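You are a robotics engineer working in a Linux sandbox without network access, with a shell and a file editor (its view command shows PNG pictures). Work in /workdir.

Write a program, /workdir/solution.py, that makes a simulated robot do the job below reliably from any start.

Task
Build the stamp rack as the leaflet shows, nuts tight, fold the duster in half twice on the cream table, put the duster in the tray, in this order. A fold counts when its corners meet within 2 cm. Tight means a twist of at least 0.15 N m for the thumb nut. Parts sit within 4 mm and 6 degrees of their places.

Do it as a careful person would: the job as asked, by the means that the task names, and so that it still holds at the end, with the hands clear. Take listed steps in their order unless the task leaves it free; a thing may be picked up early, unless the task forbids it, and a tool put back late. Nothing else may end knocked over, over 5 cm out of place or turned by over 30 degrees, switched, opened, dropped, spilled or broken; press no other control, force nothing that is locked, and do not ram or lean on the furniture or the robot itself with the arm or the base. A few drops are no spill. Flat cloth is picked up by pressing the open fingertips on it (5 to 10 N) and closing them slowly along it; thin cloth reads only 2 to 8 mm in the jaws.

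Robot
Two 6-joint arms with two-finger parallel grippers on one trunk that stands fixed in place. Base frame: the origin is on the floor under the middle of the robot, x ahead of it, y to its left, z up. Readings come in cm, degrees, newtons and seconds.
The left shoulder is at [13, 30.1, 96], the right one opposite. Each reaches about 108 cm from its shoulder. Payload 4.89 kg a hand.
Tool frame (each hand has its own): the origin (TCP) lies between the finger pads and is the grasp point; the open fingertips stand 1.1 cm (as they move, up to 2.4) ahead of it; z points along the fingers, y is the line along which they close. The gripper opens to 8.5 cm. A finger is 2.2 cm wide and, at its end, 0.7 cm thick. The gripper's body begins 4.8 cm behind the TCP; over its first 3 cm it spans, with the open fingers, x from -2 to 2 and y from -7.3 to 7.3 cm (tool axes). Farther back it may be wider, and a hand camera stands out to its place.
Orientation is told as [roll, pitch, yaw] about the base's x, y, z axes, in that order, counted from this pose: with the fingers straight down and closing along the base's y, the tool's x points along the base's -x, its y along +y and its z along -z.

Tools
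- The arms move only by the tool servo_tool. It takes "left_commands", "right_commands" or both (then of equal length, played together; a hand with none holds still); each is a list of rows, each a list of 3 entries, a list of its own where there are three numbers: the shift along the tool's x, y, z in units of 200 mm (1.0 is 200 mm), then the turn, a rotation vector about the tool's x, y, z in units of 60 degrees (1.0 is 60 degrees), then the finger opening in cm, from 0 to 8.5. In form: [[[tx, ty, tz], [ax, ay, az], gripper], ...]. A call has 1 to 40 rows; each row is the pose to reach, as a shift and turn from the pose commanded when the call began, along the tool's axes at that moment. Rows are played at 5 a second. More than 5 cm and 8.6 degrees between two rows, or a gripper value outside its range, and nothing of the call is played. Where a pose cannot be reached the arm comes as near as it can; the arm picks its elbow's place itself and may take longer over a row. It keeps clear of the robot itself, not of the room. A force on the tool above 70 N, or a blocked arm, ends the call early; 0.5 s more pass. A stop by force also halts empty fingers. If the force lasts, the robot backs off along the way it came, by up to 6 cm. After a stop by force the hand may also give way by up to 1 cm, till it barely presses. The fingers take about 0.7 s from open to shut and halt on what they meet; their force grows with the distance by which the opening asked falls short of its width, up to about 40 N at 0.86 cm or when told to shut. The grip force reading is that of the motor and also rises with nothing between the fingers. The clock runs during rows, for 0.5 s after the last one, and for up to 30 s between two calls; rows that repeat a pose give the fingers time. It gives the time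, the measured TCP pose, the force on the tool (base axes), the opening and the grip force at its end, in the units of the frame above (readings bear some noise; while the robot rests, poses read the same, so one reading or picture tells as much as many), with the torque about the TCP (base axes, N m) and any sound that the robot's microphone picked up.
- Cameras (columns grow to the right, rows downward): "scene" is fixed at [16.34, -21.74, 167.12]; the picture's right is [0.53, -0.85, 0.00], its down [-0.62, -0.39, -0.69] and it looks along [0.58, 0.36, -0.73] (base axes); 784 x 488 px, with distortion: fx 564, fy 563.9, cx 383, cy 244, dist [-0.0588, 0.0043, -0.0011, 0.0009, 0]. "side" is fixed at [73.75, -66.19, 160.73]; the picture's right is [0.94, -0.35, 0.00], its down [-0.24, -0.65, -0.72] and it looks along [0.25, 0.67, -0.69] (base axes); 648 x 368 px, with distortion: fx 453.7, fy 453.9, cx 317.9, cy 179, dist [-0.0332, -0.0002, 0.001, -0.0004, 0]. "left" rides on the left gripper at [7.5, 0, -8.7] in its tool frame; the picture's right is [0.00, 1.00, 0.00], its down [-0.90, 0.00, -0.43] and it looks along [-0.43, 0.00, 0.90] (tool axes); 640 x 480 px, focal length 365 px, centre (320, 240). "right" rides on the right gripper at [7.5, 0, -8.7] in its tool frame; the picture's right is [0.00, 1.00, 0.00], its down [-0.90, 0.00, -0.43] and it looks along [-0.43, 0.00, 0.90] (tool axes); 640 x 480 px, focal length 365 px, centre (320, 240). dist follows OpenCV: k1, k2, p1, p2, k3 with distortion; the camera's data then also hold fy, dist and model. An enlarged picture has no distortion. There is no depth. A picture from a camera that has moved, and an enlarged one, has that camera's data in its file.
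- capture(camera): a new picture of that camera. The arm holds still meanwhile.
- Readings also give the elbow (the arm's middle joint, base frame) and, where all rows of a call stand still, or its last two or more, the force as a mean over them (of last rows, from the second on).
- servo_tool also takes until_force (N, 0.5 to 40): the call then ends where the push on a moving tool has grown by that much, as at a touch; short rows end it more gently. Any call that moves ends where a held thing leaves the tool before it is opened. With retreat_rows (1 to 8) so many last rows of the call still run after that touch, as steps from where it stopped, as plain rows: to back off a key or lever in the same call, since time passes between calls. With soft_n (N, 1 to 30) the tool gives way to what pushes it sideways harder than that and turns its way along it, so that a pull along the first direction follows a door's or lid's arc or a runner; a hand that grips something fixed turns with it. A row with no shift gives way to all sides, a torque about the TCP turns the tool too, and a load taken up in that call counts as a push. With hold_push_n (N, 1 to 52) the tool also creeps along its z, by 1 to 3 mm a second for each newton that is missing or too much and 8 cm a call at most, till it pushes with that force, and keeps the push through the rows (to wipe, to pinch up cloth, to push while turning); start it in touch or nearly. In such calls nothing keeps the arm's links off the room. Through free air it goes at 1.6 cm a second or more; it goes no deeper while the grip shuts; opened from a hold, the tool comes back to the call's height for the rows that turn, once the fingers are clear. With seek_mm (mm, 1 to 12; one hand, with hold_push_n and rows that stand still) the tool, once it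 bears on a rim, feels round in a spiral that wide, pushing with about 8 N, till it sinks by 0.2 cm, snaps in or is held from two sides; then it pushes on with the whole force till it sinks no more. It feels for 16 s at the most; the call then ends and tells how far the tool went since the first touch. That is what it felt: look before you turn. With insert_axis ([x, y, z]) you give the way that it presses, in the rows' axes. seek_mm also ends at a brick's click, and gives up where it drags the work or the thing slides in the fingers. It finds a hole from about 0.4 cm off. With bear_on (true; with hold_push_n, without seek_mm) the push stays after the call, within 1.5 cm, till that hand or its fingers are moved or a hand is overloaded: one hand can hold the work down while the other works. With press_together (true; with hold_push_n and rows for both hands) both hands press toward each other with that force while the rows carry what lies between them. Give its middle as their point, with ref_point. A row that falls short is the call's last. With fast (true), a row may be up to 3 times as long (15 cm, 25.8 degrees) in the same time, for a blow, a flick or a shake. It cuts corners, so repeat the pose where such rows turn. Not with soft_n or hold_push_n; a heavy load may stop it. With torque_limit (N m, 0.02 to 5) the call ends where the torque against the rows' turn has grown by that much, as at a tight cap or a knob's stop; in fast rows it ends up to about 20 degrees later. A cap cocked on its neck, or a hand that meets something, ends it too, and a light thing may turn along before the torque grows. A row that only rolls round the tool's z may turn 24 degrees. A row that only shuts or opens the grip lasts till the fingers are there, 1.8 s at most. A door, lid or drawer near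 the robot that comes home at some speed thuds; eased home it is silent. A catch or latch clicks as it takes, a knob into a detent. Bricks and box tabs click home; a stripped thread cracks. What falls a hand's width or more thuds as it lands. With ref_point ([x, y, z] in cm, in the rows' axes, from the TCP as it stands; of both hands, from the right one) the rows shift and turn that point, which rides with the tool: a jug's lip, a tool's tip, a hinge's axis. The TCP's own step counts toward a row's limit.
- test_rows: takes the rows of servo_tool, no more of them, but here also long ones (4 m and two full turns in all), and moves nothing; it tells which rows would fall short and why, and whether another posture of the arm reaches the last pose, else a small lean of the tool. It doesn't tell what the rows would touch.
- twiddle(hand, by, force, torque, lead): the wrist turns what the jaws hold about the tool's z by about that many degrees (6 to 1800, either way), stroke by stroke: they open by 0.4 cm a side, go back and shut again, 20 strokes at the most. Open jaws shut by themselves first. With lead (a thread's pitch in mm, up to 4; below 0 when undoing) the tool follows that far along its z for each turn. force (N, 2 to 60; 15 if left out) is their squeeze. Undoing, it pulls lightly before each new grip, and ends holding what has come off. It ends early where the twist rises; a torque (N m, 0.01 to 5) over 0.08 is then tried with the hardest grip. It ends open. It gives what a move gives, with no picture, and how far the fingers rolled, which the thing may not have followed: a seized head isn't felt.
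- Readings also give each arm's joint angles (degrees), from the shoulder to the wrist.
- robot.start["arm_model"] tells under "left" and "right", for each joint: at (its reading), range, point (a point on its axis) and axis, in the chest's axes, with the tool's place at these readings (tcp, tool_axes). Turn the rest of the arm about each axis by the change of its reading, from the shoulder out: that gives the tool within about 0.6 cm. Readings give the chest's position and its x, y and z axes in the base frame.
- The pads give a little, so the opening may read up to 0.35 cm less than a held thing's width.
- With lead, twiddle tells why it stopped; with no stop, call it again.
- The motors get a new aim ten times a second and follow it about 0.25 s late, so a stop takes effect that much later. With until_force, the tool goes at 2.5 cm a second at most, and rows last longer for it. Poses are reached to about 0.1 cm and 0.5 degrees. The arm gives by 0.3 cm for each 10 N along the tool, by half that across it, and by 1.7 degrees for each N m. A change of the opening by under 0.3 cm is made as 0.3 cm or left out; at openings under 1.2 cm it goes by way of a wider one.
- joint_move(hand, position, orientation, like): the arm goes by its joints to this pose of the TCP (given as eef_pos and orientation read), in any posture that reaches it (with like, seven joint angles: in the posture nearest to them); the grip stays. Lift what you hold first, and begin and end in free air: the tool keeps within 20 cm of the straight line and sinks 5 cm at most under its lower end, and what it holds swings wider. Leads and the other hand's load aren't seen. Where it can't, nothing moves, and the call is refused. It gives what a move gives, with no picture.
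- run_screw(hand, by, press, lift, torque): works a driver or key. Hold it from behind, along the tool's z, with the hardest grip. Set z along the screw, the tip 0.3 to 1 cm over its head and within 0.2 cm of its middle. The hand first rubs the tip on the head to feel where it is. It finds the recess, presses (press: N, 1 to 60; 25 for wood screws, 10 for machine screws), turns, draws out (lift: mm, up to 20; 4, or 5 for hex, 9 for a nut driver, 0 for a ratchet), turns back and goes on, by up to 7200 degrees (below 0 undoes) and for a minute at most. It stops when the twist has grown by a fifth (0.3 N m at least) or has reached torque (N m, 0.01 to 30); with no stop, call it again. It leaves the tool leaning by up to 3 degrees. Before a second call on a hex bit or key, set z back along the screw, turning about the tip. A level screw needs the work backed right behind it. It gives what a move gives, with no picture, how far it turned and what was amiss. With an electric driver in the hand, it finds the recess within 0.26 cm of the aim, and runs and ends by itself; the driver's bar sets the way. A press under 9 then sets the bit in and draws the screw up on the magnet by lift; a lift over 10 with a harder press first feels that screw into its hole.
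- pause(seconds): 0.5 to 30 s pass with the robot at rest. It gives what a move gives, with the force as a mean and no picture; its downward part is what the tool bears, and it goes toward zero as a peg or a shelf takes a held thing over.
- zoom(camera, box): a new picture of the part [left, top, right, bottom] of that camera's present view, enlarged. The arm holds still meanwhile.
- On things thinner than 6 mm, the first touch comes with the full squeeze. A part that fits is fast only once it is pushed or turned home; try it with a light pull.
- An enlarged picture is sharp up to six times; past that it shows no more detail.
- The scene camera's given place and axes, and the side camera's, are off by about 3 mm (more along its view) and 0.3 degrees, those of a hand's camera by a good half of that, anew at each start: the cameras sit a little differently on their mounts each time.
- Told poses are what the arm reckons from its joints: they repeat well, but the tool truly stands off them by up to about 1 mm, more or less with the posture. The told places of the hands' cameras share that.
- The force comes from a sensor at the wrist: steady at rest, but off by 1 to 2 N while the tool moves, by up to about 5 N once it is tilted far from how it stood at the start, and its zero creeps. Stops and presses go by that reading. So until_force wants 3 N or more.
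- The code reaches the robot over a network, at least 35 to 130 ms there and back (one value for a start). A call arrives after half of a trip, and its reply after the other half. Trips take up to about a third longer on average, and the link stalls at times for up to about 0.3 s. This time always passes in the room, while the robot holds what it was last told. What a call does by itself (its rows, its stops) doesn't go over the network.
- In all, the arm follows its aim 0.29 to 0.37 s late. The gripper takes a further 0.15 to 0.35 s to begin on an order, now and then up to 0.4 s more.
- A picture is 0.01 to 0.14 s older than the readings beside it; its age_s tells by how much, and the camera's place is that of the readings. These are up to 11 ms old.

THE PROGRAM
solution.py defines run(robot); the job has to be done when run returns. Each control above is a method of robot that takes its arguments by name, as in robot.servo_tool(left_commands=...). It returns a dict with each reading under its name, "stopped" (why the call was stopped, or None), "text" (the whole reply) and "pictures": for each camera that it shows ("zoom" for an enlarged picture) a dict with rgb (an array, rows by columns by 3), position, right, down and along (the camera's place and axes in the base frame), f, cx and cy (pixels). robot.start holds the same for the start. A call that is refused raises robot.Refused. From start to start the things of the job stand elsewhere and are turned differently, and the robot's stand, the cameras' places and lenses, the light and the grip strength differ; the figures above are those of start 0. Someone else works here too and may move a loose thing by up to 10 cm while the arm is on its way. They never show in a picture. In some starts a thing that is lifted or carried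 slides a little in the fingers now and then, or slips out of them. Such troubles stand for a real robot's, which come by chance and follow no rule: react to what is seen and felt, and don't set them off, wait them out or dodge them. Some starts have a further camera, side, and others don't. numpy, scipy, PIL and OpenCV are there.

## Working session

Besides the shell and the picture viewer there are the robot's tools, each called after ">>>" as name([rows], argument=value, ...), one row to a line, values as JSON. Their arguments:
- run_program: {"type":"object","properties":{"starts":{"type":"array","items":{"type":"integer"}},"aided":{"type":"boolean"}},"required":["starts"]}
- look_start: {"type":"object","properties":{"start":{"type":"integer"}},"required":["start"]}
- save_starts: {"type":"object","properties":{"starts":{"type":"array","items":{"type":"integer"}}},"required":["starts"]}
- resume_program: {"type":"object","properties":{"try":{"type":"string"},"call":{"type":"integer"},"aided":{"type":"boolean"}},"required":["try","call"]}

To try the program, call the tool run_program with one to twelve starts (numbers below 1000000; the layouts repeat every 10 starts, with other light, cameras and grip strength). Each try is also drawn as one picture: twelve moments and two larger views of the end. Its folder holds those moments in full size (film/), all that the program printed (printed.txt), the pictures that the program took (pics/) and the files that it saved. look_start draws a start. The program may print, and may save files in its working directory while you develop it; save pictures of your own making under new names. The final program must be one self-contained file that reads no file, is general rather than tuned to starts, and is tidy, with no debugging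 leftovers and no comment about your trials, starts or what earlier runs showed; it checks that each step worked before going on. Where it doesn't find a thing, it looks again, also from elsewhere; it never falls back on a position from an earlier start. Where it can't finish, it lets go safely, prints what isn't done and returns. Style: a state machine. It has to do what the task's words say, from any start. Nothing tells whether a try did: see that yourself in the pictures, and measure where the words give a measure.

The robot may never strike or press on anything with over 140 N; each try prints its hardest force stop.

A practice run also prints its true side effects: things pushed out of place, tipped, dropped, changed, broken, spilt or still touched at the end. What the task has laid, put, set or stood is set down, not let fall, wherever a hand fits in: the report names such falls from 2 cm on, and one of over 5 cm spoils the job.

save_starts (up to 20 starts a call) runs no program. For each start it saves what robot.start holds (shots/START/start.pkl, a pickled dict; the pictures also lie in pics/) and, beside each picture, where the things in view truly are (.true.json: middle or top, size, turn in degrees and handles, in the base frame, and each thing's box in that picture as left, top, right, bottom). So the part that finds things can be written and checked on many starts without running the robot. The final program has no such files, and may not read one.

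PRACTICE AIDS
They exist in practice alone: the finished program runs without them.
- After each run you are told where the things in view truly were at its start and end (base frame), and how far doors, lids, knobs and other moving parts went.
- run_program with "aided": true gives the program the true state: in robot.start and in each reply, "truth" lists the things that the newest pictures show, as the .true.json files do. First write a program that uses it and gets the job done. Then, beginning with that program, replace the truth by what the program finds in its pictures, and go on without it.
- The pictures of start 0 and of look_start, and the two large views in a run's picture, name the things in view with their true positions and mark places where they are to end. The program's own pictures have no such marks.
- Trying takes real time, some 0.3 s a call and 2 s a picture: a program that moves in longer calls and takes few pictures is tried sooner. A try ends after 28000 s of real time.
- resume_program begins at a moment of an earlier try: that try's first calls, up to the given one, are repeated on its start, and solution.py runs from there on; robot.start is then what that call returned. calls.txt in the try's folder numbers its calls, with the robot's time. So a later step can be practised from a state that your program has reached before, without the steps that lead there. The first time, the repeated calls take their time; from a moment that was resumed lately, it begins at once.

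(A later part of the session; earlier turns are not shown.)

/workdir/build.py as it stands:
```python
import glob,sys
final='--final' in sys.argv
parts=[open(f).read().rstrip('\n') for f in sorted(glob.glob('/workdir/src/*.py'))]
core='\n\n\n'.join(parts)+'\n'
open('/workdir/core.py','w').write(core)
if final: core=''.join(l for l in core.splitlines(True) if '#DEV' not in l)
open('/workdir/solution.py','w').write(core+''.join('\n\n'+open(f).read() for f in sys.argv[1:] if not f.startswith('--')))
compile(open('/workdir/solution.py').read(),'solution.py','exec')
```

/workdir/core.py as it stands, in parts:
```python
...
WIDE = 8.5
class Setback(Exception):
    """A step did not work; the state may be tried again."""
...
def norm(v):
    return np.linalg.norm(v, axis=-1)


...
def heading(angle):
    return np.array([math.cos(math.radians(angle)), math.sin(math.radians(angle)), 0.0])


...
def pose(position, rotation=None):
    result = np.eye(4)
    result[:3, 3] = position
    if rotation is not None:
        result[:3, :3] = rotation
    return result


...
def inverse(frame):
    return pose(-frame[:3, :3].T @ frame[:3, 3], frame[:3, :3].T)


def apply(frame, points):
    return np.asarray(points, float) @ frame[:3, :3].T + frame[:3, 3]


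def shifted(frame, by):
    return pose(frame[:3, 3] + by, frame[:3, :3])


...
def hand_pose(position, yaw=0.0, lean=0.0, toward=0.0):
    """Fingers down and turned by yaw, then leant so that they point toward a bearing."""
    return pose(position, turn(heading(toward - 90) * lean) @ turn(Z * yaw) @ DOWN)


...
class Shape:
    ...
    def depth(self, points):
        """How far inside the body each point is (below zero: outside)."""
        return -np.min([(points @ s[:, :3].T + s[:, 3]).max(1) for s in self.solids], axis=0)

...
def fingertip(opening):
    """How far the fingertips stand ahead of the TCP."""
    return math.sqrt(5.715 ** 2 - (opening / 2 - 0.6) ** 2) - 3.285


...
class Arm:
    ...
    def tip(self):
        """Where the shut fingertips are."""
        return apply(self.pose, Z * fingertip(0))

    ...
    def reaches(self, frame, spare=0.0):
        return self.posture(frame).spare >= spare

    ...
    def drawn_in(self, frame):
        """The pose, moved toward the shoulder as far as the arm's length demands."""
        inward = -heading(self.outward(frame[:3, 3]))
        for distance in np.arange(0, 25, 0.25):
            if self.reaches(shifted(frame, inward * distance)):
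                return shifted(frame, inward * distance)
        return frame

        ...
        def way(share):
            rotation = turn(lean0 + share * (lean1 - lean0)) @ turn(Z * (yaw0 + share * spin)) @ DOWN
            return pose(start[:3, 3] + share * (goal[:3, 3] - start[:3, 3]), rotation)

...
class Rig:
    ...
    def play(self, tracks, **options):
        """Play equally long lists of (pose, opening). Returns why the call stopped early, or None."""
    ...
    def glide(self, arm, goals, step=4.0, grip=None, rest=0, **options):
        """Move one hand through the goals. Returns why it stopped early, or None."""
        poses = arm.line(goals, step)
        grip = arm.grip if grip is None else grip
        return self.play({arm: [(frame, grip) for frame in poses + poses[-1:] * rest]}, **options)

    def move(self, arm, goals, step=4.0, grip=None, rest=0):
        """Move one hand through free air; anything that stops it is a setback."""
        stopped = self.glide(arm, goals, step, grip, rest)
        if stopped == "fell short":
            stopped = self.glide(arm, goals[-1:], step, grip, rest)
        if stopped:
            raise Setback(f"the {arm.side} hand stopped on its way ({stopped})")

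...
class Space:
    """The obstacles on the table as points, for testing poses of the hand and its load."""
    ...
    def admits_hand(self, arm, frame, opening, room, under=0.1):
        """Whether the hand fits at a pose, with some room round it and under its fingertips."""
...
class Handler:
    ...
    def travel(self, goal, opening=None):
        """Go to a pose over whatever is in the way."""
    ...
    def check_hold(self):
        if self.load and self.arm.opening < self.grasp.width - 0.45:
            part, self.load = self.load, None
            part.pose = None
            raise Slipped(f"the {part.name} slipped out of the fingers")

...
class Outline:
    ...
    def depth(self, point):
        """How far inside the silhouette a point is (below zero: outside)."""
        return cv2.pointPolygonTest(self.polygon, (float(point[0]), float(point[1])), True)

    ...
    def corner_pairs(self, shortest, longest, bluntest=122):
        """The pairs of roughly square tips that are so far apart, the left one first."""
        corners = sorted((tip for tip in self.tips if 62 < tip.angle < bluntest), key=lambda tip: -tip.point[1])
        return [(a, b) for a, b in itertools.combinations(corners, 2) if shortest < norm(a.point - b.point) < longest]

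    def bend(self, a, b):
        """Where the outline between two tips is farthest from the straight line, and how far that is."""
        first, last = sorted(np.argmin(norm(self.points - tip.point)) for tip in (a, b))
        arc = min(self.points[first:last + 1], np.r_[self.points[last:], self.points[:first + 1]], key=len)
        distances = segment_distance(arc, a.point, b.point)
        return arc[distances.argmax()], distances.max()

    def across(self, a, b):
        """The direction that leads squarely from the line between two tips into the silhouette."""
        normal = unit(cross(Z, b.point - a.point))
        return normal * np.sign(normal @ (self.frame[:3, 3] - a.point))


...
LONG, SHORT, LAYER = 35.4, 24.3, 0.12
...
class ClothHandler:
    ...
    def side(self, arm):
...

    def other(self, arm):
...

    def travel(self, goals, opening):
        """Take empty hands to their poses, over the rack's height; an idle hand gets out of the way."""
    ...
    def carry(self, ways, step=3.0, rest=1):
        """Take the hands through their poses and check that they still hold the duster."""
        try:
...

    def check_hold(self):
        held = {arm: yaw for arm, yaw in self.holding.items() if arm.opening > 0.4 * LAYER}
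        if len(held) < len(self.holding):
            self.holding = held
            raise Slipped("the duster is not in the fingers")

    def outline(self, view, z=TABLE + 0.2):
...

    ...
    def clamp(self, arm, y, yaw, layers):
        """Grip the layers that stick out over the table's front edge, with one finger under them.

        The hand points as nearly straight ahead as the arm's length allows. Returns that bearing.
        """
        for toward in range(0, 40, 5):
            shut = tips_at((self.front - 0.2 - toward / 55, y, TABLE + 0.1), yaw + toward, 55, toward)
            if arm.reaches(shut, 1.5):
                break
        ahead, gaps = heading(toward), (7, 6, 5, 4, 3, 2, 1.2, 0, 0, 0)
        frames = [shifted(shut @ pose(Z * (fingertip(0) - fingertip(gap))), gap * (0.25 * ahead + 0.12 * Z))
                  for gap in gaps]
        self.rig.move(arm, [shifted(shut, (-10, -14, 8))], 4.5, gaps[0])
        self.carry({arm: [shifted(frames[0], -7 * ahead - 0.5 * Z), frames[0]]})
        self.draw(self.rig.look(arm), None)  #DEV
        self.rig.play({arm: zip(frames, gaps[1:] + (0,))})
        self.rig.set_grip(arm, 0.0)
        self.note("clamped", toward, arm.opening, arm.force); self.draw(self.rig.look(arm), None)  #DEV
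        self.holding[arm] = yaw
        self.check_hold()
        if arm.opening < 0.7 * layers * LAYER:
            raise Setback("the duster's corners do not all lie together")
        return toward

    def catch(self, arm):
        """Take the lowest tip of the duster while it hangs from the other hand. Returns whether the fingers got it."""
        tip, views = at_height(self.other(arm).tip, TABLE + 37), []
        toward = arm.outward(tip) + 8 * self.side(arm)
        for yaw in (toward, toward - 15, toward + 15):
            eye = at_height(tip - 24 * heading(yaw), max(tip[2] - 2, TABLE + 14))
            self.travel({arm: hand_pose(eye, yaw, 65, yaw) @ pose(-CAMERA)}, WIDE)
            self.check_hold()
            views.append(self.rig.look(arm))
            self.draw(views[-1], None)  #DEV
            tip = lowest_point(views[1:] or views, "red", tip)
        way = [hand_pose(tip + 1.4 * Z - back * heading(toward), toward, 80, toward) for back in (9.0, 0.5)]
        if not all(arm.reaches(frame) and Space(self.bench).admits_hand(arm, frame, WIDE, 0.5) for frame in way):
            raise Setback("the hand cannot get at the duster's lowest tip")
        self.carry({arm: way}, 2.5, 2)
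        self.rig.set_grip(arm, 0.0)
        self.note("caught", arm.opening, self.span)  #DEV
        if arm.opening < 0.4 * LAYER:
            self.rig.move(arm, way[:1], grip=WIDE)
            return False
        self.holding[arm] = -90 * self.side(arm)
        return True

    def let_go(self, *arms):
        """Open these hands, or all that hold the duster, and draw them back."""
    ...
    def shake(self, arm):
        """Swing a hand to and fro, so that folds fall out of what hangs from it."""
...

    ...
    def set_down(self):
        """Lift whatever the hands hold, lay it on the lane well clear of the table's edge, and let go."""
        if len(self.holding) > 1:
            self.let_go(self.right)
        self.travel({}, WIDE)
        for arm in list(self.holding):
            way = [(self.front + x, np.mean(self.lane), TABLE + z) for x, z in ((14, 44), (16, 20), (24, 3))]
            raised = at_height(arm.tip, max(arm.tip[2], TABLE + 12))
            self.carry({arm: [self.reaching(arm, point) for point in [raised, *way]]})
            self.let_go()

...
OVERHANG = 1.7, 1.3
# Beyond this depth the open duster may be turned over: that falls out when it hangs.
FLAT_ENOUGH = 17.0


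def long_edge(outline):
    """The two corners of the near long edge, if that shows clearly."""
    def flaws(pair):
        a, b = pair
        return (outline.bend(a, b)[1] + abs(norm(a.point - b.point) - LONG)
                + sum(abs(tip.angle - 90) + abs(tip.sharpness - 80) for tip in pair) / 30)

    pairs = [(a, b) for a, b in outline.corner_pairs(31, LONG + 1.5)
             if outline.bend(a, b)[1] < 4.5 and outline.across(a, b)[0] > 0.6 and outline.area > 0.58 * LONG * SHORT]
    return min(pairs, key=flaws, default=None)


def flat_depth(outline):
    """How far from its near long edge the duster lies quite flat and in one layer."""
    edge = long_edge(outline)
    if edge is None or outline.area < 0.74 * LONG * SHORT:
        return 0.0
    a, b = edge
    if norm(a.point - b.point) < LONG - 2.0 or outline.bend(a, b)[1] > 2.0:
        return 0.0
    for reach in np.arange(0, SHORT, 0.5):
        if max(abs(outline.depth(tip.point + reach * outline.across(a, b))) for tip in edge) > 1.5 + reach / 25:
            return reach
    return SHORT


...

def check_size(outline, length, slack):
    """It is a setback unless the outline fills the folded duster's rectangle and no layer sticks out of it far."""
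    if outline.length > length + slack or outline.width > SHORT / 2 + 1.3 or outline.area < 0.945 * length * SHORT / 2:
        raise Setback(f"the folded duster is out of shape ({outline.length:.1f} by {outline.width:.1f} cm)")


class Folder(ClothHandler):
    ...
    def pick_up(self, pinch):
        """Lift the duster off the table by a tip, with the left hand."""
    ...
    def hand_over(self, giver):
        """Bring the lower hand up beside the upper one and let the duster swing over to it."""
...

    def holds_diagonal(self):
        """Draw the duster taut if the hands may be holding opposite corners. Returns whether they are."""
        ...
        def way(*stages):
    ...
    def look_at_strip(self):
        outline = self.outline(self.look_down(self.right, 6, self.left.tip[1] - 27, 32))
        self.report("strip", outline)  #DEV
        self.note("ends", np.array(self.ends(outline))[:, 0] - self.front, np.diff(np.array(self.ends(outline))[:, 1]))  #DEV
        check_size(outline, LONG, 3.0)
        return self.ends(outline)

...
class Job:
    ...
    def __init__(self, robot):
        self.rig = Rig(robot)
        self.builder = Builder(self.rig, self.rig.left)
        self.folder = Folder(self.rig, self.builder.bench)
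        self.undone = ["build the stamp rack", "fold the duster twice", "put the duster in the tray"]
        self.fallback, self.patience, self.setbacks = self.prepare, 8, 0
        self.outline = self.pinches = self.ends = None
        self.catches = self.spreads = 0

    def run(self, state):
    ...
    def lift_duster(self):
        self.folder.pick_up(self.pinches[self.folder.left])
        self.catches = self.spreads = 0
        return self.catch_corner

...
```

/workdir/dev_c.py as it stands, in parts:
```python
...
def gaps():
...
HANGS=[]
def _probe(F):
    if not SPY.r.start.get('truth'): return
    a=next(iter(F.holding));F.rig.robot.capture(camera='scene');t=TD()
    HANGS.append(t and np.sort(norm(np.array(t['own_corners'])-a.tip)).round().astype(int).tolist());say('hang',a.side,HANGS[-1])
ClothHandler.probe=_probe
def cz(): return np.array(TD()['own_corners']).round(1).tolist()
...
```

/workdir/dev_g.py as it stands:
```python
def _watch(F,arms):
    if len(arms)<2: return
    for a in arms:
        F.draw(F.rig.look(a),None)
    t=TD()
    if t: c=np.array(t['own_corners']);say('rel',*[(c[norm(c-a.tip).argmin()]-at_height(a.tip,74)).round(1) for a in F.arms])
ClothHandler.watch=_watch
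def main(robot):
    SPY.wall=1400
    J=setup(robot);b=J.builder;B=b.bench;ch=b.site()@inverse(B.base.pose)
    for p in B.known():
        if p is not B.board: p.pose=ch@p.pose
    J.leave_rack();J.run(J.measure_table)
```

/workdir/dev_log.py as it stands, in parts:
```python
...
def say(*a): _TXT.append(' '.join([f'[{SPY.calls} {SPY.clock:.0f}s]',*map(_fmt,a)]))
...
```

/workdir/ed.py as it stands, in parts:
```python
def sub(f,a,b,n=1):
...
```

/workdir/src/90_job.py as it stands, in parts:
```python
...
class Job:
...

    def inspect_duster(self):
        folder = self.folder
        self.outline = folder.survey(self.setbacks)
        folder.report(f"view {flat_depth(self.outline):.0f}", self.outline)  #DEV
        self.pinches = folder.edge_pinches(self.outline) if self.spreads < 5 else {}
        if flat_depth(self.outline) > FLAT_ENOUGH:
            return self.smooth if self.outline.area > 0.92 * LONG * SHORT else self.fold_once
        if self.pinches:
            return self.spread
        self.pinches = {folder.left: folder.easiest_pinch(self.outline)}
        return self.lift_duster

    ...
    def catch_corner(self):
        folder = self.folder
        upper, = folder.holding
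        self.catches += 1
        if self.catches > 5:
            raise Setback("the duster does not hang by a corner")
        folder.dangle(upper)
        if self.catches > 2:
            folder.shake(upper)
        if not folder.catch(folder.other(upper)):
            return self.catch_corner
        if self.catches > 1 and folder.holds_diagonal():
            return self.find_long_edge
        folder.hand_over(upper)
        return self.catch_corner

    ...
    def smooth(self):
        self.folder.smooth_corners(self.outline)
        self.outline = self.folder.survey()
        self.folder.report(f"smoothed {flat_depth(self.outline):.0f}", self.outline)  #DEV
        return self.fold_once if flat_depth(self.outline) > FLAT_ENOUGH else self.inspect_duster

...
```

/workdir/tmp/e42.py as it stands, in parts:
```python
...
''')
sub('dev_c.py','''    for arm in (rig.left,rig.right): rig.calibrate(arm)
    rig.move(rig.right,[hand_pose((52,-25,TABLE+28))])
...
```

```bash
cd /workdir && export PYTHONPATH=$PYTHONPATH:/workdir && cp -r src tmp/src041 && cat ed.py && python3 - <<'E'
from ed import *
sub('80','''if arm.opening > 0.4 * LAYER}''','''if arm.opening > LAYER / 2}''')
sub('80','''        way = [hand_pose(tip + 1.4 * Z - back * heading(toward), toward, 80, toward) for back in (9.0, 0.5)]
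        if not all(arm.reaches(frame) and Space(self.bench).admits_hand(arm, frame, WIDE, 0.5) for frame in way):
            raise Setback("the hand cannot get at the duster's lowest tip")
''','''        way = [hand_pose(tip + 0.3 * Z - back * heading(toward), toward, 80, toward) for back in (9.0, 1.0)]
        if not all(arm.reaches(frame) and Space(self.bench).admits_hand(arm, frame, WIDE, 0.5) for frame in way):
            return False
''')
sub('80','''        if arm.opening < 0.4 * LAYER:
            self.rig.move''','''        if arm.opening <= LAYER / 2:
            self.rig.move''')
sub('80','''        self.holding[arm] = yaw
        self.check_hold()
        if arm.opening < 0.7 * layers * LAYER:
            raise Setback("the duster's corners do not all lie together")
        return toward
''','''        if arm.opening < 0.7 * layers * LAYER:
            self.rig.play({arm: zip(frames[::-1], gaps[::-1])})
            self.rig.move(arm, way[::-1])
            raise Setback("the duster's corners do not all lie together")
        self.holding[arm] = yaw
        return toward
''')
sub('80','''        self.rig.move(arm, [shifted(shut, (-10, -14, 8))], 4.5, gaps[0])
        self.carry({arm: [shifted(frames[0], -7 * ahead - 0.5 * Z), frames[0]]})
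''','''        way = [shifted(shut, (-10, -14, 8)), shifted(frames[0], -7 * ahead - 0.5 * Z), frames[0]]
        self.rig.move(arm, way[:1], 4.5, gaps[0])
        self.carry({arm: way[1:]})
''')
sub('80','''        if len(self.holding) > 1:
            self.let_go(self.right)
        self.travel({}, WIDE)
''','''        if len(self.holding) > 1:
            self.let_go(self.right)
        for arm in self.arms:
            if arm not in self.holding and self.span < 30:
                back = arm.aim @ pose(-6 * Z)
                self.rig.glide(arm, [back, arm.drawn_in(shifted(back, 14 * self.side(arm) * Y + 14 * Z))])
        self.travel({}, WIDE)
''')
sub('85','''outline.corner_pairs(31, LONG + 1.5)''','''outline.corner_pairs(LONG - 2, LONG + 1.5)''')
sub('85','''    if edge is None or outline.area < 0.74 * LONG * SHORT:
        return 0.0
    a, b = edge
    if norm(a.point - b.point) < LONG - 2.0 or outline.bend(a, b)[1] > 2.0:
        return 0.0
    for reach in np.arange(0, SHORT, 0.5):
        if max(abs(outline.depth(tip.point + reach * outline.across(a, b))) for tip in edge) > 1.5 + reach / 25:''','''    if edge is None or outline.area < 0.74 * LONG * SHORT or outline.bend(*edge)[1] > 2.0:
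        return 0.0
    for reach in np.arange(0, SHORT, 0.5):
        if max(abs(outline.depth(tip.point + reach * outline.across(*edge))) for tip in edge) > 1.5 + reach / 25:''')
sub('85','''# Beyond this depth the open duster may be turned over: that falls out when it hangs.
FLAT_ENOUGH = 17.0
''','')
sub('85','''def check_size(outline, length, slack):
    """It is a setback unless the outline fills the folded duster's rectangle and no layer sticks out of it far."""
    if outline.length > length + slack or outline.width > SHORT / 2 + 1.3 or outline.area < 0.945 * length * SHORT / 2:''','''def check_size(outline, length, slack):
    """It is a setback unless the outline fills the folded duster's rectangle and no layer sticks out of it far."""
    if outline.length > length + slack or outline.width > SHORT / 2 + 1.2 or outline.area < 0.945 * length * SHORT / 2:''')
sub('85','check_size(outline, LONG, 3.0)','check_size(outline, LONG, 1.5)')
sub('90','''        if flat_depth(self.outline) > FLAT_ENOUGH:
            return self.smooth''','''        if self.flat_enough():
            return self.smooth''')
sub('90','''self.fold_once if flat_depth(self.outline) > FLAT_ENOUGH else''','''self.fold_once if self.flat_enough() else''')
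sub('90','''    def inspect_duster(self):''','''    def flat_enough(self):
        """The far edge may be turned over, as that falls out when the duster hangs; the more so, the oftener it was."""
        return flat_depth(self.outline) > max(23 - 2 * self.spreads, 17)

    def inspect_duster(self):''')
sub('90','''        if self.catches > 2:
            folder.shake(upper)
        if not folder.catch(folder.other(upper)):
            return self.catch_corner
''','''        if self.catches > 2:
            folder.shake(upper)
        if not folder.catch(folder.other(upper)):
            self.catches = max(self.catches, 2)
            return self.catch_corner
''')
E
grep -n "def catch_corner" -A22 src/90_job.py
```

```text
def sub(f,a,b,n=1):
    f=f if '/' in f or f.endswith('.py') else __import__('glob').glob(f'/workdir/src/{f}*')[0]
    s=open(f).read();assert a in s,(f,a);assert n!=1 or s.count(a)==1,('many',a);open(f,'w').write(s.replace(a,b))
def subdef(f,start,end,new):
    f=__import__('glob').glob(f'/workdir/src/{f}*')[0]
    s=open(f).read();i=s.index(start);j=s.index(end,i+1) if end else len(s);open(f,'w').write(s[:i]+new+s[j:])
111:    def catch_corner(self):
112-        folder = self.folder
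113-        upper, = folder.holding
114-        self.catches += 1
115-        if self.catches > 5:
116-            raise Setback("the duster does not hang by a corner")
117-        folder.dangle(upper)
118-        if self.catches > 2:
119-            folder.shake(upper)
120-        if not folder.catch(folder.other(upper)):
121-            self.catches = max(self.catches, 2)
122-            return self.catch_corner
123-        if self.catches > 1 and folder.holds_diagonal():
124-            return self.find_long_edge
125-        folder.hand_over(upper)
126-        return self.catch_corner
127-
128-    def find_long_edge(self):
129-        folder = self.folder
130-        folder.doubled = max(arm.opening for arm in folder.arms) > 2.5 * LAYER
131-        folder.lay_by_diagonal()
132-        peak, joined = folder.upper_peak()
133-        if joined:
```

```bash
cd /workdir && export PYTHONPATH=$PYTHONPATH:/workdir && python3 - <<'E'
from ed import *
sub('90','''        if self.catches > 2:
            folder.shake(upper)
        if not folder.catch(folder.other(upper)):
            self.catches = max(self.catches, 2)
            return self.catch_corner
        if self.catches > 1 and folder.holds_diagonal():
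            return self.find_long_edge
        folder.hand_over(upper)
''','''        if self.catches > 1 + self.handed_over:
            folder.shake(upper)
        if not folder.catch(folder.other(upper)):
            return self.catch_corner
        if self.handed_over and folder.holds_diagonal():
            return self.find_long_edge
        folder.hand_over(upper)
        self.handed_over = True
''')
sub('90','''        self.folder.pick_up(self.pinches[self.folder.left])
        self.catches = self.spreads = 0
''','''        self.folder.pick_up(self.pinches[self.folder.left])
        self.catches, self.spreads, self.handed_over = 0, 0, False
''')
sub('90','''        self.catches = self.spreads = 0
''','''        self.catches, self.spreads, self.handed_over = 0, 0, False
''')
sub('dev_c.py','''say('hang',a.side,HANGS[-1])''','''say('hang',a.side,HANGS[-1])
    if t: c=np.array(t['own_corners']);say('inhand',apply(inverse(a.pose),c[norm(c-a.tip).argmin()])-Z*fingertip(0))''')
sub('dev_g.py','1400','1500')
E
python3 build.py dev_log.py dev_c.py dev_g.py && python3 tmp/fake.py 2>&1 | tail -5
```

```text
unreach right [48.55 16.51 92.  ]
 tray
layout 9
 flip
 tray
```

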